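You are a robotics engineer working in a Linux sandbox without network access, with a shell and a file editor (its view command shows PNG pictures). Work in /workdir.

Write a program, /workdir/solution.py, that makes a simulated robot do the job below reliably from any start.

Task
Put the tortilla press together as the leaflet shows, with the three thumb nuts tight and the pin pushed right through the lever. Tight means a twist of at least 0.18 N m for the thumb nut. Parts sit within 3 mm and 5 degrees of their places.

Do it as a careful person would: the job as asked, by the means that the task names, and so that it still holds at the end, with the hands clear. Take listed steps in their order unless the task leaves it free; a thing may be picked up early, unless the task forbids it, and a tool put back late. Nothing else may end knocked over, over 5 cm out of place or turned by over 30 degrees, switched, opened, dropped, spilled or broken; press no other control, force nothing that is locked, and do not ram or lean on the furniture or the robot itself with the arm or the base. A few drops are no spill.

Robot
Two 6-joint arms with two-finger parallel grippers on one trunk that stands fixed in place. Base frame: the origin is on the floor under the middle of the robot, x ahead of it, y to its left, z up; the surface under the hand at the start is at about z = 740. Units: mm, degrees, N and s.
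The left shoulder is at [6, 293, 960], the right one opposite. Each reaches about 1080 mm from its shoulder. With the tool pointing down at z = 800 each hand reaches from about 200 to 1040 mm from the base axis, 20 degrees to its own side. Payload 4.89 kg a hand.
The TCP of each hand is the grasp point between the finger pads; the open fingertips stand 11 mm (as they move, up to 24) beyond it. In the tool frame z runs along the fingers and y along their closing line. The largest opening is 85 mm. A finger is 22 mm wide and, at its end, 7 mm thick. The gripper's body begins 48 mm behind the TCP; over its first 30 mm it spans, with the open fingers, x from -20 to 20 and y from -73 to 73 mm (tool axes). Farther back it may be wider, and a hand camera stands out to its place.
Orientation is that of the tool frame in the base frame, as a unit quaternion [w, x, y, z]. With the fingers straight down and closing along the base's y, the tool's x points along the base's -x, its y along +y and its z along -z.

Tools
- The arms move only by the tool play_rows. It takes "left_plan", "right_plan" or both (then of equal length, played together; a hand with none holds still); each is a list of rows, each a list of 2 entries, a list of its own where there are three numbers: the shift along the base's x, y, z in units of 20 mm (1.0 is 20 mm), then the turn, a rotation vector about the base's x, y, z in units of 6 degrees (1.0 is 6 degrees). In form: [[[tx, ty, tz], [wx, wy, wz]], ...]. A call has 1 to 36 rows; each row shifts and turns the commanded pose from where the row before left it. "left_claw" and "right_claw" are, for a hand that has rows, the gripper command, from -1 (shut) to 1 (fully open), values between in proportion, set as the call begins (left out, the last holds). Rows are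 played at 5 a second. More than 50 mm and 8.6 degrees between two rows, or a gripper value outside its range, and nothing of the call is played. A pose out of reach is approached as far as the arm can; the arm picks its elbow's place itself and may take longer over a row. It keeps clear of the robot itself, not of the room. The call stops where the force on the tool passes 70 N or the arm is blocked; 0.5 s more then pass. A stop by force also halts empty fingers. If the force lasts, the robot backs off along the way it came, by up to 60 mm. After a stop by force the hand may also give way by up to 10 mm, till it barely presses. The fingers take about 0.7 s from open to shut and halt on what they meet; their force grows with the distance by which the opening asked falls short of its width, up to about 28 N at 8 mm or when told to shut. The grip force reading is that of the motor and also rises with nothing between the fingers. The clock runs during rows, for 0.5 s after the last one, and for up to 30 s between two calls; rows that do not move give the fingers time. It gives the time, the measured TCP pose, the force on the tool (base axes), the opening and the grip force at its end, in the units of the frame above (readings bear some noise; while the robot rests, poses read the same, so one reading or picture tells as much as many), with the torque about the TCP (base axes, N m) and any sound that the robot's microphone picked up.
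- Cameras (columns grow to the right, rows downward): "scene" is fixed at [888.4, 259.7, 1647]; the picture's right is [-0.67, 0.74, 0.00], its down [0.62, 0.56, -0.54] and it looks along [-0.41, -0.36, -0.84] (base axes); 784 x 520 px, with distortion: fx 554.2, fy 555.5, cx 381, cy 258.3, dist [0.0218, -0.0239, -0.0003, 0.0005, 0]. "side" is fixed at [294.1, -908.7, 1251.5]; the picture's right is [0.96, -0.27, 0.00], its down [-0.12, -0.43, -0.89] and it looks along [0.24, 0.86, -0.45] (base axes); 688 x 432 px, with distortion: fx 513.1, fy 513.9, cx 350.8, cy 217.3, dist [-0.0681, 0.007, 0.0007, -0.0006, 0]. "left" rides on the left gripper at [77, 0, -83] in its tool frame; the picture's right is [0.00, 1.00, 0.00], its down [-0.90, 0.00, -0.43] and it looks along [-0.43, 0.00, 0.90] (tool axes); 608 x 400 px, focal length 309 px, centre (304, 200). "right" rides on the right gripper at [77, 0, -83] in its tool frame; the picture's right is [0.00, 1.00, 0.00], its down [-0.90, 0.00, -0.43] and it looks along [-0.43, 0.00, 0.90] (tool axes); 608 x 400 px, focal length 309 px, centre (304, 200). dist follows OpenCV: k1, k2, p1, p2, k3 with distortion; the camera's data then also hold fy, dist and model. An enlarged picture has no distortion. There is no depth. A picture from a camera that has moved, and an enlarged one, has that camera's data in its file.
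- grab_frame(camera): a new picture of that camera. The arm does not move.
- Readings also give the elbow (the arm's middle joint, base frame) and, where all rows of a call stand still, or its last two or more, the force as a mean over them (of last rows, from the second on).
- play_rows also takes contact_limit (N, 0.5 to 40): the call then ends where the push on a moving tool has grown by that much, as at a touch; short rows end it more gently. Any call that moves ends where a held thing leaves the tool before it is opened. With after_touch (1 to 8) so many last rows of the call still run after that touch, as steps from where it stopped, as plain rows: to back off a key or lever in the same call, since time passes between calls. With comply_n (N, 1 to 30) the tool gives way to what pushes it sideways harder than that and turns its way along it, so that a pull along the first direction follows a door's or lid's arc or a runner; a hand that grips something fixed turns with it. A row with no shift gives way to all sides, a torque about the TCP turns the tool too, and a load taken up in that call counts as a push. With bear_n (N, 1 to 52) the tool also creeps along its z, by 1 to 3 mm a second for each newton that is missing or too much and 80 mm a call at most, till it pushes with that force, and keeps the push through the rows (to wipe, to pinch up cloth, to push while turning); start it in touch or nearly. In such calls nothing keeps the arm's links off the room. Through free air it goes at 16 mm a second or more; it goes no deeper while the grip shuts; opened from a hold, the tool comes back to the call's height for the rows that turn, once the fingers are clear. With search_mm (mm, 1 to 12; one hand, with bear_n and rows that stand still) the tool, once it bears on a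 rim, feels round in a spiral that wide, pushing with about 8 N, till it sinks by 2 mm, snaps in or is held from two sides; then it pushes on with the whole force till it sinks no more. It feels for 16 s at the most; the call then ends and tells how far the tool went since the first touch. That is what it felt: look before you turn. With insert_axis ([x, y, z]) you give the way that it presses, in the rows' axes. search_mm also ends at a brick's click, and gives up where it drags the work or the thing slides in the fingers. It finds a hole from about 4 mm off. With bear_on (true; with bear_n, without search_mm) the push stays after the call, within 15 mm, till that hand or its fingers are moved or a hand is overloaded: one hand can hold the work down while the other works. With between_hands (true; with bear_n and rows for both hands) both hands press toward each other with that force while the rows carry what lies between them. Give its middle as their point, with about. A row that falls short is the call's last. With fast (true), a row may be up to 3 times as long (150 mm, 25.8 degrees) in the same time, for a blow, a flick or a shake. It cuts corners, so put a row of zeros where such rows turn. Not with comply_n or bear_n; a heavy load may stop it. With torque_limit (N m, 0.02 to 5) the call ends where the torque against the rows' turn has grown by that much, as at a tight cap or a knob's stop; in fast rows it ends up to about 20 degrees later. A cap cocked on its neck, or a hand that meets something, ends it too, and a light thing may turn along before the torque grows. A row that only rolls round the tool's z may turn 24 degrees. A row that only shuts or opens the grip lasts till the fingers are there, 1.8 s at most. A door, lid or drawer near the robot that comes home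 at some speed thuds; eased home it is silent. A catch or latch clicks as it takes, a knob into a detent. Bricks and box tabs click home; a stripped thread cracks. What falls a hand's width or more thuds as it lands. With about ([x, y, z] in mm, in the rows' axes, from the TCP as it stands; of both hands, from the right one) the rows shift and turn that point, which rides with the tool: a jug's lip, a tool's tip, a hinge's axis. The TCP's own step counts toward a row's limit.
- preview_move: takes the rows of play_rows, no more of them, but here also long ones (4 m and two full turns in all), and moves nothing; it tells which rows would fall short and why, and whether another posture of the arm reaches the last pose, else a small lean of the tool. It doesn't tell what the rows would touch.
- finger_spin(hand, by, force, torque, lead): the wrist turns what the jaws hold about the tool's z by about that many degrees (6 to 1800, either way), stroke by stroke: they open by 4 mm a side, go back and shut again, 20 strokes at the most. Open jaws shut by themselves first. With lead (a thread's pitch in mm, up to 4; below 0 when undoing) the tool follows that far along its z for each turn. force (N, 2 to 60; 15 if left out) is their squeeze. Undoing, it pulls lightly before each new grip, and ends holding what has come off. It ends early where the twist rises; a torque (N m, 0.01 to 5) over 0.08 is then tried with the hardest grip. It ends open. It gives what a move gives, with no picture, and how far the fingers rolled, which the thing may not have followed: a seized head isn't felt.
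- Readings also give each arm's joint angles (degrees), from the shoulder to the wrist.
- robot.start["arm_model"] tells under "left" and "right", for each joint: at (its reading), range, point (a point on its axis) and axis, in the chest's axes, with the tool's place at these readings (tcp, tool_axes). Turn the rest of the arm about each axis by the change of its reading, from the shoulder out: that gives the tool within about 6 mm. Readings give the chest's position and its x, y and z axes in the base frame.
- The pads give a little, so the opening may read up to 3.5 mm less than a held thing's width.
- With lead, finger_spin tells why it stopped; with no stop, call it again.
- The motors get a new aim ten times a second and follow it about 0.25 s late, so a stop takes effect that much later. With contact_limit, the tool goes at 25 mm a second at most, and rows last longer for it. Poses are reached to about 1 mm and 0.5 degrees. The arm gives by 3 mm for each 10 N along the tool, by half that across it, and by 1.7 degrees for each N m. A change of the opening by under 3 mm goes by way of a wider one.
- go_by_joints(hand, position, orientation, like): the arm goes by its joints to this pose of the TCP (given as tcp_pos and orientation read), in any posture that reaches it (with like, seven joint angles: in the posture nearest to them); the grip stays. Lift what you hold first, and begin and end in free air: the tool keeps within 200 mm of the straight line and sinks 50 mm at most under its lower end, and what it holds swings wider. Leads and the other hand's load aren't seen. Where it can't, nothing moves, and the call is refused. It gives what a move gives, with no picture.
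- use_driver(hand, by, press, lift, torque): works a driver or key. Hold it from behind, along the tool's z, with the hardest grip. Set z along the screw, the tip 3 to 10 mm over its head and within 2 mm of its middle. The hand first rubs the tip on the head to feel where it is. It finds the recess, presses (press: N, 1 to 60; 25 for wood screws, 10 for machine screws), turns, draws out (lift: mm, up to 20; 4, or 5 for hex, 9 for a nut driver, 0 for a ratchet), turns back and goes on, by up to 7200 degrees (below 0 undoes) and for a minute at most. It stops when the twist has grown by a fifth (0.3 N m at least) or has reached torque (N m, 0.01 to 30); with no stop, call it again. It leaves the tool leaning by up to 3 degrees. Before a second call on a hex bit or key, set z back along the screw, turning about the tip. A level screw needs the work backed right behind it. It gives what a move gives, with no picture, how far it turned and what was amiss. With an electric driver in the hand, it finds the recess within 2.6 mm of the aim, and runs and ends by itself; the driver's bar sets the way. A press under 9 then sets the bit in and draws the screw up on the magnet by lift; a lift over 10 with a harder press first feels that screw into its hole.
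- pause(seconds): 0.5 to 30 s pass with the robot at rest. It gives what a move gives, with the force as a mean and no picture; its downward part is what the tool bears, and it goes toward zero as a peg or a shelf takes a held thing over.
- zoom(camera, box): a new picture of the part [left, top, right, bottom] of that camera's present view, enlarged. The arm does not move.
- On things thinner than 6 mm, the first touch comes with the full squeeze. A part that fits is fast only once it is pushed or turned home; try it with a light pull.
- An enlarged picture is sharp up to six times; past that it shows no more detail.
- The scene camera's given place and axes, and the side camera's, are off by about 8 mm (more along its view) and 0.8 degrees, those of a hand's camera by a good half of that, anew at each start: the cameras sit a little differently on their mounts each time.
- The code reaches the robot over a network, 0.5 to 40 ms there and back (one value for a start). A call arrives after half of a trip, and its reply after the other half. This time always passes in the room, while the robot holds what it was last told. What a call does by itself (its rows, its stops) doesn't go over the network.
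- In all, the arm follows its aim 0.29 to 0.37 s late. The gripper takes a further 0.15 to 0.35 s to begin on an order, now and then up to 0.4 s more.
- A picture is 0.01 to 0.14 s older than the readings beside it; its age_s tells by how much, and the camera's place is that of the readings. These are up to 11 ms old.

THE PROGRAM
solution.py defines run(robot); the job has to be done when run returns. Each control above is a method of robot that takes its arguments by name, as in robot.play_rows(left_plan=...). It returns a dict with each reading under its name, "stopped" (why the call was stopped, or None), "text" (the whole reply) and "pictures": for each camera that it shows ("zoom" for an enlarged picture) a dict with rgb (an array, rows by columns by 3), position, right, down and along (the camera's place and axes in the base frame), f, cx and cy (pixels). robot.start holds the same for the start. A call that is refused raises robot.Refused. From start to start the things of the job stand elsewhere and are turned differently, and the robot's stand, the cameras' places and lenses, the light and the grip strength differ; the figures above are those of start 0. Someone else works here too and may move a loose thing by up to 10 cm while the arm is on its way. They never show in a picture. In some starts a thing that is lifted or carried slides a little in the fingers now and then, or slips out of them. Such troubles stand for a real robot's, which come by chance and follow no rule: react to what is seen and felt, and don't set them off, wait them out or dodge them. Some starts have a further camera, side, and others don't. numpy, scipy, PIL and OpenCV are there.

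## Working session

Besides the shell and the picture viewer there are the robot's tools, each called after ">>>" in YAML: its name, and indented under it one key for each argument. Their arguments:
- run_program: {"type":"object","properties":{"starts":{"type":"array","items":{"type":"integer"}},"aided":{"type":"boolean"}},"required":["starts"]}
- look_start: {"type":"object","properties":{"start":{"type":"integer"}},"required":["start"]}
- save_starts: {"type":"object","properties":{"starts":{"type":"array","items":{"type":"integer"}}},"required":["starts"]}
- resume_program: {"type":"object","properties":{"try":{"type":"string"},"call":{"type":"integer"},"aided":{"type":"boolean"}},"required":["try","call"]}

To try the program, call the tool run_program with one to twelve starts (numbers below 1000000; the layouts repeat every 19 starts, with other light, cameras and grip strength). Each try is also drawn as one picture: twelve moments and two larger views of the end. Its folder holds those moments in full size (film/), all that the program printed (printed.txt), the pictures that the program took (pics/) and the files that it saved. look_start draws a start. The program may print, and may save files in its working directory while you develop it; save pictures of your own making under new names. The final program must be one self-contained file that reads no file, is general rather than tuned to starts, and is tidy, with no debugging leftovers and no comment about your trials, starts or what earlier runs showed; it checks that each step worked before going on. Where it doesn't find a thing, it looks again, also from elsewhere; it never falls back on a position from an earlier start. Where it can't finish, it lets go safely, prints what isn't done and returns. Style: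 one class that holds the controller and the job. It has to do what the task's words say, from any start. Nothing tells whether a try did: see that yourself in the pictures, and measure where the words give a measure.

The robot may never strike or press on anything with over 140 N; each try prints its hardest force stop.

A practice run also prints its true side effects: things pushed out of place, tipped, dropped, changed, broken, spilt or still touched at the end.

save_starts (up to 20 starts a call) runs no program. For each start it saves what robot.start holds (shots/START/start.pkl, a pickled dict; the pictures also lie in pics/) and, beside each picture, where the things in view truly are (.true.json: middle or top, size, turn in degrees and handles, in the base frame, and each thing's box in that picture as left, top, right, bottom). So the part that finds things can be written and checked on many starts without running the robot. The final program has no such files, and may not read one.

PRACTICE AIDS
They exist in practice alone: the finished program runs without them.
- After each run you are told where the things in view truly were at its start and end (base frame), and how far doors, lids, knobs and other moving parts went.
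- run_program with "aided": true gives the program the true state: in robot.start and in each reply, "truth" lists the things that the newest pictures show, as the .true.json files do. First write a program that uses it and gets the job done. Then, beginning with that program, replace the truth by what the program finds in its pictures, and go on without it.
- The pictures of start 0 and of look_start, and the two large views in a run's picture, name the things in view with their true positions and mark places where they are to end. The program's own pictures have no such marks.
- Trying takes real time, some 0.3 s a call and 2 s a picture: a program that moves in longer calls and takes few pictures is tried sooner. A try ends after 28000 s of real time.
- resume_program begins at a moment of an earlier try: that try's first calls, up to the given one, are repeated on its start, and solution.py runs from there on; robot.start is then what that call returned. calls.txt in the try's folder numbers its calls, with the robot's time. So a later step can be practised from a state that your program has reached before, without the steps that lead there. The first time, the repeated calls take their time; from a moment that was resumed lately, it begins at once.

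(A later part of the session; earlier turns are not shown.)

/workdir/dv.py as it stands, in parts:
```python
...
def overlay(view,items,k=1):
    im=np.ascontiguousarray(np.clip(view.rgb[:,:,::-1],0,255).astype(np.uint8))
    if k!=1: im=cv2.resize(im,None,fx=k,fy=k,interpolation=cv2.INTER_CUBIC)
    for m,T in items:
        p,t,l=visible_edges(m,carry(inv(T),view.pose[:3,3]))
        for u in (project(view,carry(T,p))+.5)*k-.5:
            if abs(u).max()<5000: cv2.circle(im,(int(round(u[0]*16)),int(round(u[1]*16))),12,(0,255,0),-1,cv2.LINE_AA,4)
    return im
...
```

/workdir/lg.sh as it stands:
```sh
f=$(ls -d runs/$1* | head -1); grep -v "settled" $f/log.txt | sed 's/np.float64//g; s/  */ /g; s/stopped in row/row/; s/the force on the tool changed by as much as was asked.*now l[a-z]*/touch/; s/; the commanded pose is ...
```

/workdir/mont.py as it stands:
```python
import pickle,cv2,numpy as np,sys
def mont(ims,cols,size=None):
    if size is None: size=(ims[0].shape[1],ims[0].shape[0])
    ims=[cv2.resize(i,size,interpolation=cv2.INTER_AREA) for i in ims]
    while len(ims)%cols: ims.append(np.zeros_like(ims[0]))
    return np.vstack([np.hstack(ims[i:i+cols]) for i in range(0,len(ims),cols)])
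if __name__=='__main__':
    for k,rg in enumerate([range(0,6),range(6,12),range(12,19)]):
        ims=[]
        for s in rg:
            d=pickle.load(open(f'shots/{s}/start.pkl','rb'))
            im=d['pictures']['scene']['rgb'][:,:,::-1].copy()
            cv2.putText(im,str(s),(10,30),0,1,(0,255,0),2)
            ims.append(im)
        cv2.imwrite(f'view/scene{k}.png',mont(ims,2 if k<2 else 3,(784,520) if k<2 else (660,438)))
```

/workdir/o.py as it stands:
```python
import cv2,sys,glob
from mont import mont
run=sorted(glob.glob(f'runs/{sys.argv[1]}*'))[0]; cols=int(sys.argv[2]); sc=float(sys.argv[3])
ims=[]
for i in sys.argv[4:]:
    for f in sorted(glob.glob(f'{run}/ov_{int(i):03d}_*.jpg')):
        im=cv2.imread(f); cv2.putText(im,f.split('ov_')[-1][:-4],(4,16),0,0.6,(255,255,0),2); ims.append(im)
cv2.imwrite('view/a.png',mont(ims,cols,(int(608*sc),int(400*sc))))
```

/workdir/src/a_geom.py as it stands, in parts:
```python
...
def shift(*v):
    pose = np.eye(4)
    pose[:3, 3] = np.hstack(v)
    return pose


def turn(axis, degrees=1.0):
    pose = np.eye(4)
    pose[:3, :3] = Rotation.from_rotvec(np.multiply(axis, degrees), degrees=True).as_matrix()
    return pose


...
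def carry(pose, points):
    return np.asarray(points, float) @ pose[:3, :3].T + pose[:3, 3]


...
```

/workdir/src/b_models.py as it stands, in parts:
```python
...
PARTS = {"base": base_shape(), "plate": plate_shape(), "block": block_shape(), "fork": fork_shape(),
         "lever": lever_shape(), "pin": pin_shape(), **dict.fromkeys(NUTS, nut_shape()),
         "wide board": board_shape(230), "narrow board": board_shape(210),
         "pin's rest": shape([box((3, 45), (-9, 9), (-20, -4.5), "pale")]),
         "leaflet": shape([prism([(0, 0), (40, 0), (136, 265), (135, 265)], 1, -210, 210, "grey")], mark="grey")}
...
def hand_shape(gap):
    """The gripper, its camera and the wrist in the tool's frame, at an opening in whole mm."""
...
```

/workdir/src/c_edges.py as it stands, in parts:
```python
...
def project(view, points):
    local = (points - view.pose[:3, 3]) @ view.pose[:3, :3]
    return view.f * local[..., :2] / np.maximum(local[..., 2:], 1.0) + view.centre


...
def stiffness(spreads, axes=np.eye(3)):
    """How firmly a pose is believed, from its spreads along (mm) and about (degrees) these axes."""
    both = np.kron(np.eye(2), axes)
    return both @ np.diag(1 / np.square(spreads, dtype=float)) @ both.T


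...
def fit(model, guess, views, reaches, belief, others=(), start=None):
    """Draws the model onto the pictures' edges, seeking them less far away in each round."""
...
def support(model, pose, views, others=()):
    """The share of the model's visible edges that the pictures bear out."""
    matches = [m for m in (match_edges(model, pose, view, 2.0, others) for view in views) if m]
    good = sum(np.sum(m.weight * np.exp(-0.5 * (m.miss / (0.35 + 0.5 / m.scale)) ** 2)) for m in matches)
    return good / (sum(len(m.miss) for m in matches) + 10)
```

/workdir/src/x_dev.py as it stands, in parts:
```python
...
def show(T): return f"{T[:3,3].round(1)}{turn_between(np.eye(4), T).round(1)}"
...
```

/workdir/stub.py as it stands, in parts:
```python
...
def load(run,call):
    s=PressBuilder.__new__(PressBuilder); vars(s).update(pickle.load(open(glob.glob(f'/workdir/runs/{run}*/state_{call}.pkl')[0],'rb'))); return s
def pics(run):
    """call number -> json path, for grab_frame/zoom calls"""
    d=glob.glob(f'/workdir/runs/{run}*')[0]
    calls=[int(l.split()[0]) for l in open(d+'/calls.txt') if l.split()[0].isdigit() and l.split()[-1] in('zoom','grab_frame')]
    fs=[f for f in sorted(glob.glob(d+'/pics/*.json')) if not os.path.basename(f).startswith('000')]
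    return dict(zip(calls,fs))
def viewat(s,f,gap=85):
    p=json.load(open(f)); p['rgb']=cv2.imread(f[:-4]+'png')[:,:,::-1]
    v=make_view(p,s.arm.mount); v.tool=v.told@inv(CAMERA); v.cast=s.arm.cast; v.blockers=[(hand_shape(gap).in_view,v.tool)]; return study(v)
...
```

>>> run_program:
  starts: [57,39,41,42,62,63,45,49,51,53]

```text
start 57: the program ran to its end; ended at 1668 s after 727 calls; force stops 0; side effects: none; picture: runs/025_start57/film.png
truly, at the start (base frame, mm): tortilla press base middle [566.0, -20.0, 773.0], turned -90.0 degrees; pressing plate middle [491.0, 200.0, 774.0], turned -86.0 degrees; hinge block middle [653.0, 211.0, 754.0], turned -86.0 degrees; lever fork middle [669.0, -237.0, 788.0], turned -89.0 degrees; press lever middle [570.0, -419.0, 755.0], turned -60.0 degrees; lever pin middle [593.0, -225.0, 766.0], turned -179.0 degrees; thumb nut middle [460.0, -201.0, 756.0], turned 162.0 degrees; thumb nut middle [486.0, -280.0, 756.0], turned 7.0 degrees; thumb nut middle [372.0, -285.0, 748.0], turned -75.0 degrees; plain parts board middle [538.0, 203.0, 744.0], turned -86.0 degrees; notched parts board middle [554.0, -263.0, 753.0], turned -89.0 degrees; press leaflet middle [891.0, -51.0, 873.0], turned -87.0 degrees
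truly, at the end (base frame, mm): tortilla press base middle [565.0, -20.0, 773.0], turned -90.0 degrees; pressing plate middle [571.0, -21.0, 791.0], turned -90.0 degrees; hinge block middle [668.0, -20.0, 787.0], turned -90.0 degrees; lever fork middle [454.0, -19.0, 805.0], turned -90.0 degrees; press lever middle [566.0, -20.0, 829.0], turned -91.0 degrees; lever pin middle [454.0, -25.0, 828.0], turned -178.0 degrees; thumb nut middle [678.0, -20.0, 801.0], turned 158.0 degrees; thumb nut middle [454.0, 40.0, 785.0], turned 68.0 degrees; thumb nut middle [454.0, -80.0, 785.0], turned -28.0 degrees; notched parts board middle [554.0, -263.0, 753.0], turned -89.0 degrees; plain parts board middle [538.0, 203.0, 744.0], turned -86.0 degrees
Trouble: the block slipped out of the fingers
The press is together.

start 39: the program ran to its end; ended at 1477 s after 627 calls; force stops 0; side effects: none; picture: runs/025_start39/film.png
truly, at the start (base frame, mm): tortilla press base middle [499.0, -22.0, 773.0], turned -91.0 degrees; pressing plate middle [429.0, 208.0, 774.0], turned -92.0 degrees; hinge block middle [591.0, 203.0, 754.0], turned -92.0 degrees; lever fork middle [620.0, -270.0, 788.0], turned -96.0 degrees; press lever middle [496.0, -371.0, 759.0], turned -96.0 degrees; lever pin middle [546.0, -250.0, 766.0], turned 174.0 degrees; thumb nut middle [476.0, -205.0, 756.0], turned 84.0 degrees; thumb nut middle [517.0, -321.0, 756.0], turned -80.0 degrees; thumb nut middle [420.0, -250.0, 756.0], turned 27.0 degrees; plain parts board middle [476.0, 206.0, 744.0], turned -92.0 degrees; notched parts board middle [503.0, -283.0, 753.0], turned -96.0 degrees; press leaflet middle [823.0, -67.0, 873.0], turned -99.0 degrees
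truly, at the end (base frame, mm): tortilla press base middle [495.0, -22.0, 773.0], turned -92.0 degrees; pressing plate middle [501.0, -22.0, 791.0], turned -93.0 degrees; hinge block middle [598.0, -25.0, 787.0], turned -92.0 degrees; lever fork middle [385.0, -17.0, 805.0], turned -92.0 degrees; press lever middle [496.0, -21.0, 829.0], turned -93.0 degrees; lever pin middle [384.0, -23.0, 828.0], turned 179.0 degrees; thumb nut middle [387.0, 42.0, 785.0], turned 124.0 degrees; thumb nut middle [609.0, -26.0, 801.0], turned -119.0 degrees; thumb nut middle [382.0, -78.0, 785.0], turned 62.0 degrees; notched parts board middle [503.0, -283.0, 753.0], turned -96.0 degrees; plain parts board middle [476.0, 206.0, 744.0], turned -92.0 degrees
Trouble: the fork slipped out of the fingers
The press is together.

start 41: the program ran to its end; ended at 2215 s after 845 calls; force stops 0; side effects: none; picture: runs/025_start41/film.png
truly, at the start (base frame, mm): tortilla press base middle [688.0, 39.0, 773.0], turned -87.0 degrees; pressing plate middle [604.0, 270.0, 774.0], turned -90.0 degrees; hinge block middle [766.0, 270.0, 754.0], turned -90.0 degrees; lever fork middle [785.0, -199.0, 788.0], turned 74.0 degrees; press lever middle [659.0, -333.0, 759.0], turned -86.0 degrees; lever pin middle [686.0, -206.0, 766.0], turned -176.0 degrees; thumb nut middle [517.0, -151.0, 756.0], turned 111.0 degrees; thumb nut middle [558.0, -258.0, 756.0], turned 122.0 degrees; thumb nut middle [472.0, -224.0, 754.0], turned 89.0 degrees; plain parts board middle [651.0, 270.0, 744.0], turned -90.0 degrees; notched parts board middle [650.0, -246.0, 753.0], turned -86.0 degrees; press leaflet middle [987.0, -15.0, 873.0], turned -81.0 degrees
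truly, at the end (base frame, mm): tortilla press base middle [687.0, 38.0, 773.0], turned -87.0 degrees; pressing plate middle [693.0, 38.0, 791.0], turned -86.0 degrees; hinge block middle [790.0, 44.0, 787.0], turned -87.0 degrees; lever fork middle [576.0, 33.0, 805.0], turned 93.0 degrees; press lever middle [687.0, 39.0, 829.0], turned -87.0 degrees; lever pin middle [576.0, 27.0, 828.0], turned -175.0 degrees; thumb nut middle [573.0, 92.0, 785.0], turned 153.0 degrees; thumb nut middle [800.0, 44.0, 801.0], turned 102.0 degrees; thumb nut middle [580.0, -28.0, 785.0], turned 131.0 degrees; plain parts board middle [651.0, 270.0, 744.0], turned -90.0 degrees; notched parts board middle [649.0, -246.0, 753.0], turned -86.0 degrees
Trouble: the third nut can't be found
The press is together.

start 42: the program ran to its end; ended at 1535 s after 676 calls; force stops 0; side effects: none; picture: runs/025_start42/film.png
truly, at the start (base frame, mm): tortilla press base middle [629.0, 44.0, 773.0], turned -86.0 degrees; pressing plate middle [584.0, 263.0, 774.0], turned -90.0 degrees; hinge block middle [745.0, 263.0, 754.0], turned -90.0 degrees; lever fork middle [766.0, -146.0, 788.0], turned -74.0 degrees; press lever middle [653.0, -308.0, 759.0], turned -90.0 degrees; lever pin middle [690.0, -183.0, 766.0], turned -180.0 degrees; thumb nut middle [624.0, -137.0, 756.0], turned 48.0 degrees; thumb nut middle [647.0, -256.0, 756.0], turned -84.0 degrees; thumb nut middle [482.0, -177.0, 750.0], turned -37.0 degrees; plain parts board middle [630.0, 263.0, 744.0], turned -90.0 degrees; notched parts board middle [651.0, -220.0, 753.0], turned -90.0 degrees
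truly, at the end (base frame, mm): tortilla press base middle [629.0, 43.0, 773.0], turned -87.0 degrees; pressing plate middle [635.0, 42.0, 791.0], turned -87.0 degrees; hinge block middle [732.0, 49.0, 787.0], turned -86.0 degrees; lever fork middle [519.0, 37.0, 805.0], turned -86.0 degrees; press lever middle [631.0, 44.0, 829.0], turned -86.0 degrees; lever pin middle [520.0, 32.0, 828.0], turned -176.0 degrees; thumb nut middle [515.0, 96.0, 785.0], turned 99.0 degrees; thumb nut middle [742.0, 50.0, 801.0], turned -83.0 degrees; thumb nut middle [522.0, -24.0, 785.0], turned -82.0 degrees; plain parts board middle [630.0, 263.0, 744.0], turned -90.0 degrees; notched parts board middle [651.0, -220.0, 753.0], turned -90.0 degrees
Trouble: the block doesn't go home
The press is together.

start 62: the program ran to its end; ended at 2181 s after 923 calls; force stops 0; side effects: none; picture: runs/025_start62/film.png
truly, at the start (base frame, mm): tortilla press base middle [706.0, -50.0, 773.0], turned -92.0 degrees; pressing plate middle [604.0, 170.0, 774.0], turned -90.0 degrees; hinge block middle [766.0, 170.0, 754.0], turned -90.0 degrees; lever fork middle [878.0, -364.0, 757.0], turned 96.0 degrees; press lever middle [653.0, -408.0, 759.0], turned -90.0 degrees; lever pin middle [690.0, -283.0, 766.0], turned -180.0 degrees; thumb nut middle [630.0, -231.0, 756.0], turned -107.0 degrees; thumb nut middle [597.0, -310.0, 756.0], turned 162.0 degrees; thumb nut middle [529.0, -258.0, 756.0], turned 14.0 degrees; notched parts board middle [651.0, -320.0, 753.0], turned -90.0 degrees; plain parts board middle [651.0, 170.0, 744.0], turned -90.0 degrees
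truly, at the end (base frame, mm): tortilla press base middle [704.0, -50.0, 773.0], turned -92.0 degrees; pressing plate middle [710.0, -51.0, 791.0], turned -92.0 degrees; hinge block middle [807.0, -54.0, 787.0], turned -92.0 degrees; lever fork middle [593.0, -46.0, 805.0], turned -92.0 degrees; press lever middle [705.0, -50.0, 829.0], turned -92.0 degrees; lever pin middle [593.0, -51.0, 828.0], turned 180.0 degrees; thumb nut middle [596.0, 14.0, 785.0], turned -53.0 degrees; thumb nut middle [591.0, -106.0, 785.0], turned -145.0 degrees; thumb nut middle [817.0, -54.0, 801.0], turned -27.0 degrees; notched parts board middle [651.0, -320.0, 753.0], turned -90.0 degrees
Trouble: the block slipped out of the fingers
Trouble: the first nut is no longer where it was
Trouble: the first nut can't be gripped where it lies
Trouble: the lever slipped out of the fingers
Trouble: the arm was stopped on its way
Trouble: the lever doesn't go home
Not done: pin.

start 63: the program ran to its end; ended at 2422 s after 916 calls; force stops 0; side effects: none; picture: runs/025_start63/film.png
truly, at the start (base frame, mm): tortilla press base middle [620.0, -16.0, 773.0], turned 81.0 degrees; pressing plate middle [554.0, 220.0, 774.0], turned -90.0 degrees; hinge block middle [716.0, 220.0, 754.0], turned -90.0 degrees; lever fork middle [767.0, -276.0, 788.0], turned -175.0 degrees; press lever middle [598.0, -355.0, 759.0], turned -92.0 degrees; lever pin middle [659.0, -227.0, 766.0], turned 177.0 degrees; thumb nut middle [558.0, -198.0, 756.0], turned 56.0 degrees; thumb nut middle [599.0, -293.0, 756.0], turned 155.0 degrees; thumb nut middle [418.0, -290.0, 748.0], turned 40.0 degrees; notched parts board middle [617.0, -261.0, 753.0], turned -93.0 degrees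; plain parts board middle [601.0, 220.0, 744.0], turned -90.0 degrees
truly, at the end (base frame, mm): tortilla press base middle [614.0, -17.0, 773.0], turned 81.0 degrees; pressing plate middle [608.0, -15.0, 791.0], turned 81.0 degrees; hinge block middle [512.0, 0.0, 787.0], turned 81.0 degrees; lever fork middle [722.0, -36.0, 805.0], turned 80.0 degrees; press lever middle [613.0, -17.0, 829.0], turned 80.0 degrees; lever pin middle [724.0, -30.0, 828.0], turned -9.0 degrees; thumb nut middle [502.0, 1.0, 801.0], turned 47.0 degrees; thumb nut middle [713.0, -94.0, 785.0], turned -153.0 degrees; thumb nut middle [732.0, 24.0, 785.0], turned 87.0 degrees; notched parts board middle [617.0, -261.0, 753.0], turned -93.0 degrees; plain parts board middle [601.0, 220.0, 744.0], turned -90.0 degrees
Trouble: the fork slipped out of the fingers
The press is together.

start 45: the program ran to its end; ended at 1505 s after 638 calls; force stops 0; side effects: none; picture: runs/025_start45/film.png
truly, at the start (base frame, mm): tortilla press base middle [452.0, -2.0, 773.0], turned -91.0 degrees; pressing plate middle [454.0, 208.0, 774.0], turned -90.0 degrees; hinge block middle [649.0, 62.0, 751.0], turned -120.0 degrees; lever fork middle [617.0, -242.0, 788.0], turned -89.0 degrees; press lever middle [428.0, -361.0, 759.0], turned -85.0 degrees; lever pin middle [541.0, -230.0, 766.0], turned -179.0 degrees; thumb nut middle [496.0, -189.0, 756.0], turned -45.0 degrees; thumb nut middle [452.0, -295.0, 756.0], turned 158.0 degrees; thumb nut middle [380.0, -251.0, 756.0], turned 134.0 degrees; plain parts board middle [501.0, 208.0, 744.0], turned -90.0 degrees; notched parts board middle [502.0, -268.0, 753.0], turned -89.0 degrees; press leaflet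 middle [840.0, -37.0, 873.0], turned -91.0 degrees
truly, at the end (base frame, mm): tortilla press base middle [449.0, -1.0, 773.0], turned -92.0 degrees; pressing plate middle [455.0, -2.0, 791.0], turned -92.0 degrees; hinge block middle [553.0, -4.0, 787.0], turned -92.0 degrees; lever fork middle [339.0, 2.0, 805.0], turned -92.0 degrees; press lever middle [452.0, -2.0, 829.0], turned -92.0 degrees; lever pin middle [340.0, -3.0, 828.0], turned 178.0 degrees; thumb nut middle [341.0, 63.0, 785.0], turned 7.0 degrees; thumb nut middle [563.0, -5.0, 801.0], turned 155.0 degrees; thumb nut middle [337.0, -57.0, 785.0], turned 155.0 degrees; notched parts board middle [502.0, -268.0, 753.0], turned -89.0 degrees; plain parts board middle [501.0, 208.0, 744.0], turned -90.0 degrees
Trouble: the third nut is no longer where it was
The press is together.

start 49: the program ran to its end; ended at 1490 s after 622 calls; force stops 0; side effects: none; picture: runs/025_start49/film.png
truly, at the start (base frame, mm): tortilla press base middle [702.0, 61.0, 773.0], turned 94.0 degrees; pressing plate middle [604.0, 320.0, 774.0], turned -90.0 degrees; hinge block middle [766.0, 320.0, 754.0], turned -90.0 degrees; lever fork middle [764.0, -148.0, 788.0], turned -87.0 degrees; press lever middle [656.0, -266.0, 759.0], turned -87.0 degrees; lever pin middle [688.0, -140.0, 766.0], turned -177.0 degrees; thumb nut middle [600.0, -119.0, 756.0], turned 115.0 degrees; thumb nut middle [666.0, -217.0, 756.0], turned -51.0 degrees; thumb nut middle [493.0, -170.0, 756.0], turned -91.0 degrees; notched parts board middle [650.0, -178.0, 753.0], turned -87.0 degrees; plain parts board middle [651.0, 320.0, 744.0], turned -90.0 degrees; linen caddy middle [736.0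, -250.0, 595.0], turned -90.0 degrees
truly, at the end (base frame, mm): tortilla press base middle [701.0, 60.0, 773.0], turned 94.0 degrees; pressing plate middle [694.0, 59.0, 791.0], turned 94.0 degrees; hinge block middle [598.0, 54.0, 787.0], turned 94.0 degrees; lever fork middle [811.0, 67.0, 805.0], turned -86.0 degrees; press lever middle [656.0, -266.0, 759.0], turned -87.0 degrees; lever pin middle [688.0, -140.0, 766.0], turned -177.0 degrees; thumb nut middle [587.0, 53.0, 801.0], turned 94.0 degrees; thumb nut middle [815.0, 7.0, 785.0], turned -51.0 degrees; thumb nut middle [483.0, -171.0, 753.0], turned -56.0 degrees; plain parts board middle [651.0, 320.0, 744.0], turned -90.0 degrees
Not done: third nut, lever, pin.

start 51: the program ran to its end; ended at 1573 s after 694 calls; force stops 0; side effects: none; picture: runs/025_start51/film.png
truly, at the start (base frame, mm): tortilla press base middle [573.0, 21.0, 773.0], turned -89.0 degrees; pressing plate middle [536.0, 248.0, 774.0], turned -89.0 degrees; hinge block middle [698.0, 250.0, 754.0], turned -89.0 degrees; lever fork middle [719.0, -74.0, 777.0], turned -175.0 degrees; press lever middle [600.0, -315.0, 759.0], turned -87.0 degrees; lever pin middle [631.0, -188.0, 766.0], turned -177.0 degrees; thumb nut middle [523.0, -130.0, 756.0], turned 7.0 degrees; thumb nut middle [520.0, -248.0, 756.0], turned -160.0 degrees; thumb nut middle [468.0, -232.0, 756.0], turned 3.0 degrees; plain parts board middle [583.0, 248.0, 744.0], turned -89.0 degrees; notched parts board middle [594.0, -227.0, 753.0], turned -87.0 degrees; press leaflet middle [955.0, -43.0, 873.0], turned -84.0 degrees
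truly, at the end (base frame, mm): tortilla press base middle [571.0, 21.0, 773.0], turned -88.0 degrees; pressing plate middle [578.0, 20.0, 791.0], turned -88.0 degrees; hinge block middle [675.0, 24.0, 787.0], turned -88.0 degrees; lever fork middle [462.0, 16.0, 805.0], turned 92.0 degrees; press lever middle [574.0, 20.0, 829.0], turned -88.0 degrees; lever pin middle [462.0, 9.0, 828.0], turned -178.0 degrees; thumb nut middle [463.0, -43.0, 785.0], turned 34.0 degrees; thumb nut middle [685.0, 25.0, 801.0], turned -177.0 degrees; thumb nut middle [459.0, 77.0, 785.0], turned 39.0 degrees; plain parts board middle [583.0, 248.0, 744.0], turned -89.0 degrees; notched parts board middle [594.0, -227.0, 753.0], turned -87.0 degrees
Trouble: the first nut doesn't go home
Trouble: the pin seems to have left its place
The press is together.

start 53: the program ran to its end; ended at 2214 s after 1011 calls; force stops 0; side effects: none; picture: runs/025_start53/film.png
truly, at the start (base frame, mm): tortilla press base middle [642.0, -62.0, 773.0], turned -94.0 degrees; pressing plate middle [538.0, 169.0, 774.0], turned -90.0 degrees; hinge block middle [699.0, 168.0, 754.0], turned -90.0 degrees; lever fork middle [817.0, -350.0, 785.0], turned -15.0 degrees; press lever middle [556.0, -439.0, 759.0], turned 77.0 degrees; lever pin middle [652.0, -294.0, 766.0], turned -177.0 degrees; thumb nut middle [474.0, -239.0, 756.0], turned 149.0 degrees; thumb nut middle [509.0, -338.0, 756.0], turned -177.0 degrees; thumb nut middle [428.0, -269.0, 748.0], turned -9.0 degrees; plain parts board middle [584.0, 169.0, 744.0], turned -90.0 degrees; notched parts board middle [615.0, -333.0, 753.0], turned -87.0 degrees
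truly, at the end (base frame, mm): tortilla press base middle [633.0, 79.0, 779.0], turned -128.0 degrees; pressing plate middle [638.0, 74.0, 797.0], turned -128.0 degrees; hinge block middle [714.0, 13.0, 789.0], turned -128.0 degrees; lever fork middle [547.0, 146.0, 815.0], turned 52.0 degrees; press lever middle [635.0, 74.0, 835.0], turned -129.0 degrees; lever pin middle [532.0, 126.0, 837.0], turned 145.0 degrees; thumb nut middle [722.0, 7.0, 803.0], turned 86.0 degrees; thumb nut middle [584.0, 194.0, 797.0], turned -153.0 degrees; thumb nut middle [509.0, 100.0, 794.0], turned -4.0 degrees; notched parts board middle [615.0, -333.0, 753.0], turned -87.0 degrees
Trouble: the hand met something on its way down
Trouble: the hand met something on its way down
Trouble: the pin slipped out of the fingers
Trouble: the arm was stopped on its way
Trouble: the base can't be found
Trouble: the base can't be found
Trouble: the base can't be found
Trouble: the base can't be found
Trouble: the base can't be found
Trouble: the base can't be found
Trouble: the base can't be found
Not done: pin.
```

```bash
cd /workdir; head -c 500 shots/0/pics/*scene*.true.json 2>/dev/null || ls shots/0; for s in 57 39 42 45 51; do echo == $s; X="press \[|base \[|before|stop |spin|grasp|seek|find" W=150 sh lg.sh 025_start$s | sed -n '/ROUND lever 1/,$p' | grep -v ROUND; done
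```

```text
{"time_s": 0.0, "things": [{"name": "tortilla press base", "centre": [566.0, -19.0, 773.0], "size": [170.0, 265.0, 67.0], "yaw": -90.0, "tilt": 0, "foot_top_z": [740.0, 807.0], "box": [298, 251, 471, 416]}, {"name": "pressing plate", "centre": [491.0, 200.0, 774.0], "size": [152.0, 187.0, 53.0], "yaw": -86.0, "tilt": 0, "foot_top_z": [748.0, 801.0], "box": [446, 310, 583, 451]}, {"name": "hinge block", "centre": [652.0, 211.0, 754.0], "size": [96.0, 55.0, 12.0], "yaw": -86.0, "tilt": 0, "foot_to== 57
[571] misses lever along [77.17 77.22 73.21] across 457.02 
[578] grip lever 0.69 0.75 [-0.1 -0.2 -0.2 -0. -0.2 0. ] [ 1.8 -0.1 -1.6 -0. -1. -0. ]
[582] grip lever 0.72 0.73 [-0. -0. -0. -0. 0.2 0. ] [-2.1 -0. 0.1 -0. 1.4 0.1]
[588] pushed lever lacking 2.31 [0.1, -0.4, 0.0] [-0.03, -0.03, 0.0]
[589] remedy {'comply_n': 2} lacking 1.99 [-0.5, -0.1, 4.8] []
[590] pushed lever lacking 2.31 [0.7, 0.2, 0.3] [0.03, -0.06, -0.03]
[591] remedy {'search_mm': 3} lacking 1.31 [2.1, 0.0, 5.8] ['the right tool went since the first touch: [-1.9, -1.5, -0.5]']
[592] pushed lever lacking 1.63 [0.0, -0.2, 1.2] [0.02, -0.04, 0.03]
[602] misses lever along [-0.28 -0.28 -0.28] across 1.2 [[-1.0, -0.4, 0.3], [-1.0, -0.4, 0.3], [-1.0, -0.7, 0.3]]
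[610] misses pin along [-200.95 -200.95] across 153.77 
[617] grip pin 0.56 0.78 [-0.3 -0.2 -0.1 0. 0. 0.2] [-3.9 -0.3 1.2 0. -0.7 -0.1]
[621] grip pin 0.76 0.75 [-0.1 -0. -0.1 0. -0.4 0. ] [-0.2 -0. -0. 0. -0.5 -0. ]
[628] pushed pin lacking 25.16 [1.5, 2.3, -4.5] [-0.14, -0.02, -0.04]
[629] remedy {'comply_n': 2} lacking 19.41 [1.0, 0.2, -0.9] []
[630] pushed pin lacking -3.44 [0.2, -2.3, -3.3] [-0.09, 0.03, -0.01]
[640] misses pin along [0.36 0.27] across 4.21 [[-1.2, 0.4, -1.6], [-2.4, 0.3, -3.4]]
[648] pushed pin lacking -0.46 [-0.4, -1.0, -0.2] [-0.01, -0.03, 0.02]
[659] misses pin along [0.13 0.1 ] across 3.33 [[-0.6, 0.1, -2.7], [-2.0, 0.1, -2.7]]
[665] pushed pin lacking -0.76 [2.2, -1.5, 0.4] [-0.03, 0.0, -0.15]
[675] misses pin along [ 0.07 -0.04] across 4.2 [[-0.3, 0.1, -2.1], [-2.6, -0.0, -3.3]]
[681] pushed pin lacking 0.51 [0.0, -1.6, 0.8] [-0.01, 0.01, 0.04]
[692] misses pin along [-0.35 -0.46] across 3.74 [[0.3, -0.3, -2.0], [-1.9, -0.5, -3.2]]
[699] pushed pin lacking 1.04 [0.7, -0.7, 0.8] [0.03, 0.02, -0.31]
[710] misses pin along [0.25 0.24] across 1.47 [[0.7, 0.3, -1.3], [-0.2, 0.2, -1.3]]
[718] misses lever along [-0.39 -0.39 -0.39] across 0.77 [[-0.3, 0.4, 0.4], [-0.1, 0.4, 0.4], [-0.2, -0.7, 0.4]]
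[726] misses pin along [0.05 0.03] across 1.89 [[1.0, 0.0, -1.6], [-0.2, 0.0, -1.6]]
[727] END cpu 107.05
== 39
[551] misses lever along [69.81 69.81 69.83] across 348.5 
[558] grip lever 0.73 0.75 [-0.3 -0.1 -0.3 -0. -0.6 0. ] [ 2. 0.1 -1.5 0. -1.8 -0.1]
[562] grip lever 0.73 0.76 [ 0. 0. -0.1 0. 0.1 -0.1] [ 1.7 0.1 -1.6 0. 0.7 0.1]
[566] pushed lever lacking 0.22 [-0.2, 0.0, 0.1] [0.02, -0.03, -0.02]
[576] misses lever along [-0.4 -0.4 -0.39] across 1.44 [[-1.3, 0.5, 0.4], [-1.3, 0.5, 0.4], [-1.3, 0.1, 0.4]]
[584] misses pin along [-220.63 -220.7 ] across 181.3 
[591] grip pin 0.7 0.8 [-0.4 0. -0.3 -0. -0.6 0.1] [-2.7 -0. 1.1 -0. -0.5 0.1]
[595] grip pin 0.74 0.79 [-0.3 -0.1 0.1 0. -0.1 -0. ] [-0.6 -0.2 2.4 0. 4. 0.1]
[598] pushed pin lacking 22.55 [0.1, 0.7, -2.8] [-0.14, 0.0, -0.02]
[599] remedy {'comply_n': 2} lacking 17.89 [0.2, -0.9, -3.2] []
[600] pushed pin lacking -2.91 [-0.3, -3.1, -4.9] [-0.08, 0.04, -0.01]
[610] misses pin along [-0.78 -0.8 ] across 1.59 [[-0.1, -0.8, -1.6], [-0.8, -0.8, -0.7]]
[618] misses lever along [-0.46 -0.46 -0.47] across 1.76 [[-1.3, 1.2, 0.5], [-1.1, 1.2, 0.5], [-1.2, 0.4, 0.5]]
[626] misses pin along [-1.07 -1.07] across 1.46 [[0.2, -1.1, -1.4], [-0.4, -1.1, -1.4]]
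[627] END cpu 89.71
== 42
[597] misses lever along [69.45 69.45 69.46] across 352.26 
[606] grip lever 0.74 0.75 [-0.2 0. -0.1 0. -0.4 0.2] [-0. 0.1 -1.9 0. -2.3 0.1]
[610] grip lever 0.71 0.75 [ 0. 0. -0.1 -0. 0. -0.1] [ 1.8 0. -1.9 0. 0.5 -0.1]
[614] pushed lever lacking 1.88 [0.3, 0.2, 0.3] [-0.01, 0.09, 0.01]
[624] misses lever along [-0.25 -0.25 -0.24] across 0.71 [[0.4, -0.1, 0.3], [0.3, -0.1, 0.3], [0.4, 0.6, 0.2]]
[632] misses pin along [-224.64 -224.68] across 170.79 
[640] grip pin 0.66 0.79 [-0.5 -0. -0.3 0. -0.5 0.2] [-3.2 -0. 1. 0. -0.7 0.2]
[644] grip pin 0.8 0.8 [-0.1 0. 0. -0. -0.2 0. ] [-0.3 0.1 0.2 -0. -0.3 0.1]
[649] pushed pin lacking -3.1 [-0.6, -3.2, -1.4] [-0.06, -0.02, 0.03]
[659] misses pin along [0.92 0.86] across 2.33 [[-0.4, 0.9, -0.3], [-2.3, 0.9, -0.3]]
[667] misses lever along [-0.38 -0.39 -0.38] across 0.6 [[0.0, -0.0, 0.4], [-0.1, -0.0, 0.4], [-0.1, 0.6, 0.4]]
[675] misses pin along [1.09 1.02] across 2.14 [[-0.1, 1.1, -0.1], [-2.1, 1.0, -0.1]]
[676] END cpu 91.36
== 45
[552] misses lever along [69.74 69.74 69.73] across 375.24 
[560] grip lever 0.7 0.75 [ 0. 0.1 0. 0. -0.1 0. ] [ 0.1 0.2 -1.7 0. -2.6 -0.1]
[564] grip lever 0.72 0.75 [ 0. -0.1 -0. -0. 0.1 0. ] [-0. -0.1 -0.2 -0. 2.4 0.1]
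[570] pushed lever lacking 13.67 [-0.1, -0.1, 0.7] [0.0, -0.07, -0.02]
[571] remedy {'comply_n': 2} lacking 13.47 [0.0, -0.7, 4.8] []
[572] pushed lever lacking 13.35 [0.2, 0.1, 1.0] [0.02, -0.02, -0.04]
[573] remedy {'search_mm': 3} lacking -4.44 [0.2, 0.3, 0.9] ['the right tool went since the first touch: [-1.0, -0.5, -10.5]', 'row 8 (right hand): it
[574] pushed lever lacking -2.64 [-0.3, 0.5, -0.5] [0.02, 0.01, 0.0]
[584] misses lever along [-0.22 -0.22 -0.21] across 1.05 [[0.5, 0.8, 0.2], [0.6, 0.8, 0.2], [0.6, 0.0, 0.2]]
[592] misses pin along [-220.45 -220.52] across 221.35 
[600] grip pin 0.54 0.77 [-0.3 0.1 -0.1 0. -0.3 0.1] [-4.5 0.1 1. -0. 0.9 0.1]
[604] grip pin 0.78 0.78 [-0. -0. -0. -0. -0.1 0. ] [ 0. -0. -0.2 -0. -0.5 0. ]
[609] pushed pin lacking 15.44 [-1.2, 0.3, -0.9] [-0.01, 0.01, 0.04]
[610] remedy {'comply_n': 2} lacking 10.57 [0.2, -1.0, -0.5] []
[611] pushed pin lacking -2.35 [-1.9, 0.3, 0.3] [-0.01, 0.02, 0.05]
[621] misses pin along [-0.48 -0.53] across 2.93 [[0.3, -0.5, -2.6], [-1.4, -0.5, -2.6]]
[629] misses lever along [-0.36 -0.36 -0.36] across 1.46 [[0.5, 1.3, 0.4], [0.6, 1.3, 0.4], [0.6, 0.4, 0.4]]
[637] misses pin along [-0.55 -0.59] across 2.92 [[0.7, -0.5, -2.8], [-0.8, -0.6, -2.8]]
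[638] END cpu 90.93
== 51
[600] misses lever along [69.59 69.77 69.61] across 338.27 
[607] grip lever 0.66 0.75 [ 0. -0.2 -0. -0. -0.2 -0.2] [-0.1 -0.1 -1.5 -0. -2. -0.3]
[611] grip lever 0.72 0.74 [ 0. -0.1 -0. -0. 0.2 -0. ] [-0. -0. -0.4 -0. 2. 0. ]
[614] pushed lever lacking 2.54 [0.3, 0.1, -0.1] [-0.04, -0.02, 0.03]
[615] remedy {'comply_n': 2} lacking 2.22 [0.4, 0.8, 3.6] []
[616] pushed lever lacking 1.7 [0.4, -0.8, 0.1] [-0.01, -0.06, 0.01]
[626] misses lever along [-0.62 -0.62 -0.62] across 1.53 [[1.1, -1.0, 0.6], [1.0, -1.0, 0.6], [1.1, -0.3, 0.6]]
[634] misses pin along [-207.2 -207.2] across 172.9 
[641] grip pin 0.71 0.79 [-0.5 -0.1 -0.1 -0. -0.3 0.2] [-3.4 -0.1 1.8 0. -0.4 0.1]
[645] grip pin 0.8 0.8 [-0.2 0.1 -0.1 0. 0.3 -0.2] [ 0.3 0.1 -0.5 -0. 0.5 -0.3]
[649] pushed pin lacking 12.51 [0.1, 0.6, -4.6] [-0.08, 0.0, 0.01]
[650] remedy {'comply_n': 2} lacking 4.55 [0.3, 0.8, -0.5] []
[651] pushed pin lacking -2.01 [-0.4, -0.1, -0.4] [-0.05, 0.02, 0.02]
[661] misses pin along [-0.81 -0.86] across 2.31 [[-0.6, -0.8, 0.1], [-2.3, -0.9, 0.1]]
[669] misses lever along [-0.4 -0.4 -0.39] across 0.48 [[0.2, 0.3, 0.4], [0.4, 0.3, 0.4], [0.3, -0.3, 0.4]]
[677] misses pin along [-0.59 -0.64] across 2.66 [[-0.8, -0.6, 0.9], [-2.5, -0.6, 0.9]]
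[677] TROUBLE the pin seems to have left its place
[685] misses lever along [-0.28 -0.28 -0.26] across 0.49 [[0.1, 0.5, 0.3], [0.2, 0.5, 0.3], [0.1, -0.2, 0.3]]
[693] misses pin along [-2.01 -2.01] across 0.27 [[0.3, -2.0, -0.0], [-0.2, -2.0, -0.0]]
[694] END cpu 99.42
```

```bash
cd /workdir && python3 -c "
import json,glob
for t in json.load(open(glob.glob('shots/0/pics/*scene*.true.json')[0]))['things']: print(t['name'],t['size'],t['centre'])"; ls runs/025_start42/ov_* | grep pin | sed 's/.*ov_//' | tr '\n' ' '
```

```text
tortilla press base [170.0, 265.0, 67.0] [566.0, -19.0, 773.0]
pressing plate [152.0, 187.0, 53.0] [491.0, 200.0, 774.0]
hinge block [96.0, 55.0, 12.0] [652.0, 211.0, 754.0]
lever fork [152.0, 34.0, 80.0] [669.0, -236.0, 788.0]
press lever [22.0, 246.0, 22.0] [571.0, -418.0, 755.0]
lever pin [19.0, 19.0, 78.0] [593.0, -225.0, 766.0]
thumb nut [28.0, 28.0, 17.0] [460.0, -200.0, 756.0]
thumb nut [28.0, 28.0, 17.0] [486.0, -280.0, 756.0]
thumb nut [28.0, 28.0, 17.0] [372.0, -285.0, 748.0]
notched parts board [230.0, 320.0, 27.0] [554.0, -263.0, 753.0]
plain parts board [210.0, 320.0, 8.0] [538.0, 203.0, 744.0]
press leaflet [420.0, 193.0, 265.0] [891.0, -51.0, 873.0]
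105_c632_pin.jpg 106_c632_pin.jpg 107_c635_before_pin.jpg 108_c640_held_pin.jpg 109_c644_held_pin.jpg 112_c659_pin.jpg 113_c659_pin.jpg 118_c675_pin.jpg 119_c675_pin.jpg 
```

```bash
cd /workdir && python3 o.py 025_start42 3 0.75 105 106 107 108 109 110 112 113 118
```

```text
(no output)
```

View /workdir/view/a.png

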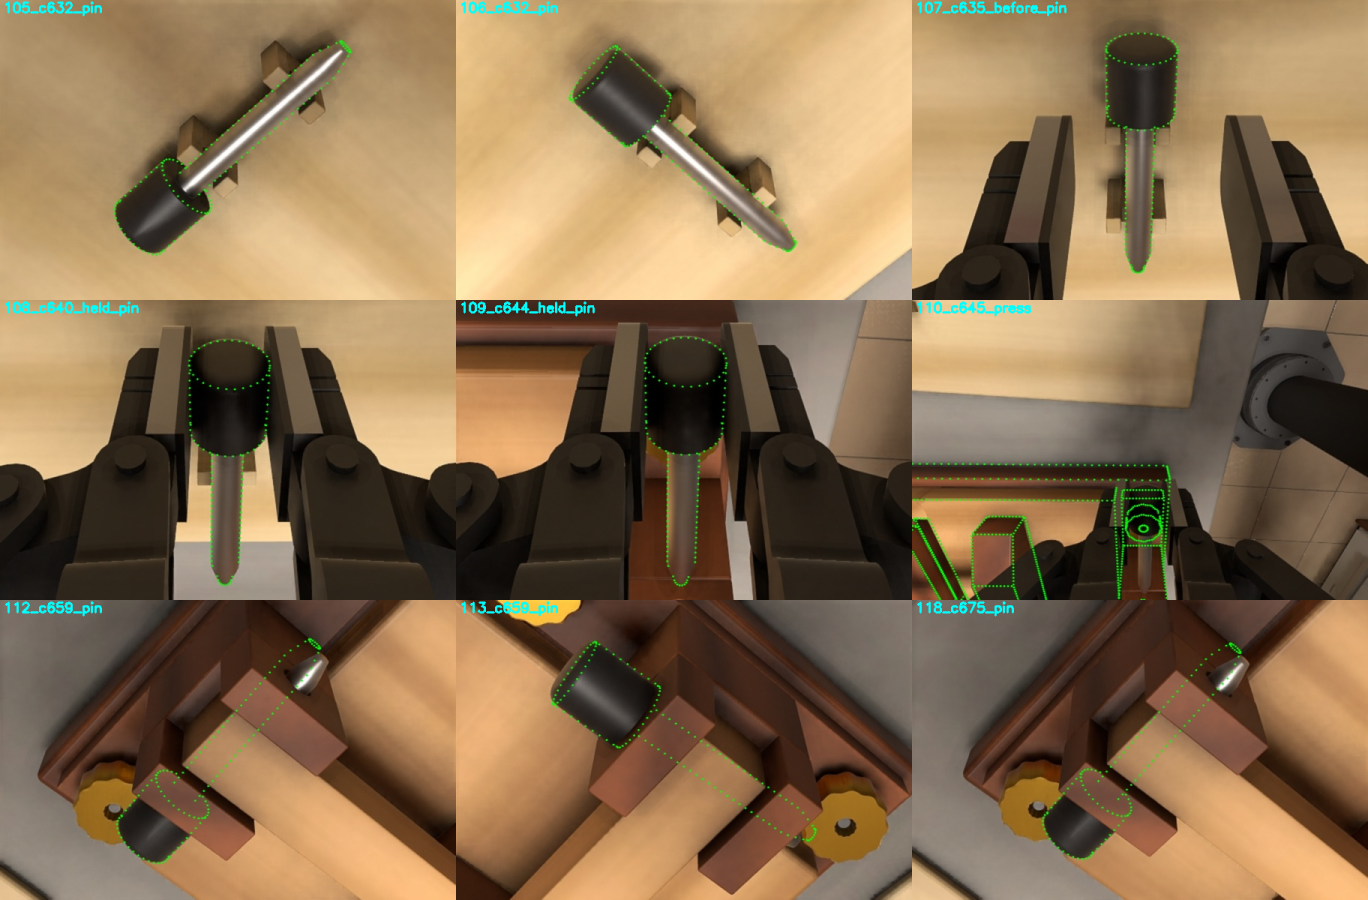

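```bash
cd /workdir && sed -n '/ROUND pin 1/,/ROUND pin 2/p' runs/025_start42/log.txt | sed 's/np.float64//g; s/  */ /g' | cut -c1-200; cat > t15.py <<'E'
exec(open('stub.py').read())
P=pics('025_start42'); s=load('025_start42',624)
ims=[]
for k in P:
    if 633<=k<=640:
        v=viewat(s,P[k],19 if k>637 else 31); print(k,show(v.tool))
        ims.append(overlay(v,[(hand_shape(19 if k>637 else 31),v.tool)]))
cv2.imwrite('view/a.png',np.hstack(ims))
E
python3 t15.py
```

```text
[624] ROUND pin 1 right
[628] press [629.1 43.5 739.6][-0. -0. 3.5] [0.73 0.47 0.47 0.36 0.33] moved [ 0.45 0.19 -0.01]
[628] base [629.2 43.3 739.6][-0. -0. 3.5] [ 0.11 -0.13 -0. ]
[632] find pin [ 691.1 -201.3 765. ][-0.5 -0.9 90.3] [(0.77)] merit 0.73 off 3.27
[632] misses pin along [-224.64 -224.68] across 170.79 
[632] grasp pin slant 0.0 askew 0.0 dislike 0.0 yaw 90.32
[635] before pin 0.79 [-0.39 1.47 -0.43 0.02 0.12 -0.28]
[636] settled 1 [ 0.33 -0.1 0. 0.31 -0.08 -0.17]
[637] settled 0 [ 0.63 -0.3 0.27 -0.42 -0. -0.17]
[640] grip pin 0.66 0.79 [-0.5 -0. -0.3 0. -0.5 0.2] [-3.2 -0. 1. 0. -0.7 0.2]
[644] grip pin 0.8 0.8 [-0.1 0. 0. -0. -0.2 0. ] [-0.3 0.1 0.2 -0. -0.3 0.1]
[645] press [629.6 43.9 739.6][-0. -0. 3.4] [0.66 0.42 0.41 0.46 0.48] moved [ 0.47 0.6 -0.16]
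[648] settled 2 [ 0.21 0.01 0.58 -0.12 0.06 -0.02]
[649] pushed pin lacking -3.1 [-0.6, -3.2, -1.4] [-0.06, -0.02, 0.03]
[651] ROUND pin 2 right
[667] ROUND pin 1 right
[671] press [629.1 43.4 739.6][-0. -0. 3.5] [0.73 0.47 0.49 0.37 0.33] moved [ 0.19 0.1 -0.01]
[671] base [629.1 43.2 739.6][-0. 0. 3.6] [ 0.06 -0.19 0.01]
[675] seek pin [(0.37, [572.0, -33.0, 783.0], 14), (0.35, [570.0, -33.0, 784.0], 46)]
[675] find pin [520.6 14.1 828.6][ 0.1 -0.7 97.4] [(0.58), (0.37)] merit 0.45 off 0.29
[675] misses pin along [1.09 1.02] across 2.14 [[-0.1, 1.1, -0.1], [-2.1, 1.0, -0.1]]
[676] END cpu 91.36
635 [ 689.9 -213.5  826. ][ 127.6 -126.5    0.3]
640 [ 691.8 -214.1  801.3][-127.1  127.1    0.5]
```

View /workdir/view/a.png

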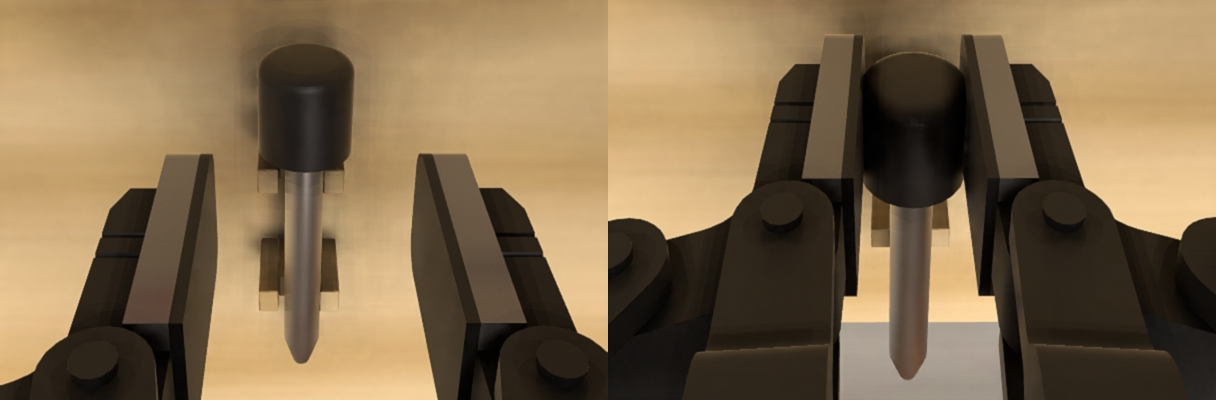

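```bash
cd /workdir && cat > t15.py <<'E'
exec(open('stub.py').read())
P=pics('025_start42'); s=load('025_start42',624); M=PARTS['pin']
ks=[k for k in P if 629<=k<=640]; print(ks)
vs=[viewat(s,P[k],{635:31,640:19}.get(k,85)) for k in ks]
T=shift(691.1,-201.3,765)@turn([-.5,-.9,90.3]); w=stiffness([5,5,5,5,5,5])
T3=fit(M,T,vs[:3],(2,1.5,1,1,1),w); print('3 views',show(T3),[support(M,T3,[v]) for v in vs[:3]])
for v in vs[:3]: print(show(fit(M,T,[v],(2,1.5,1,1,1),w)))
H=T3.copy(); H[2,3]+=20; print(show(fit(M,H,vs[3:],(3,3,2,1.5,1,1,1),w)))
def crop(v,T):
    im=overlay(v,[(M,T)]); c=project(v,carry(T,M.middle)).astype(int); return im[:,max(0,c[0]-150):max(0,c[0]-150)+300]
cv2.imwrite('view/a.png',cv2.resize(np.hstack([crop(vs[2],T3),crop(vs[3],H)]),None,fx=2,fy=2,interpolation=cv2.INTER_CUBIC))
E
python3 t15.py
```

```text
[630, 632, 635, 640]
3 views [ 690.6 -201.4  766. ][-0.3 -0.3 90.1] [np.float64(0.7308323899052076), np.float64(0.7483722786578355), np.float64(0.6722444695721065)]
[ 690.6 -201.   765.9][ 1.4 -3.6 91.4]
[ 691.  -201.3  765.3][-1.9 -1.8 90.2]
[ 690.6 -199.6  764.2][ 1.7  1.3 90. ]
[ 691.5 -198.6  784.6][ 0.5 -0.5 89.5]
```

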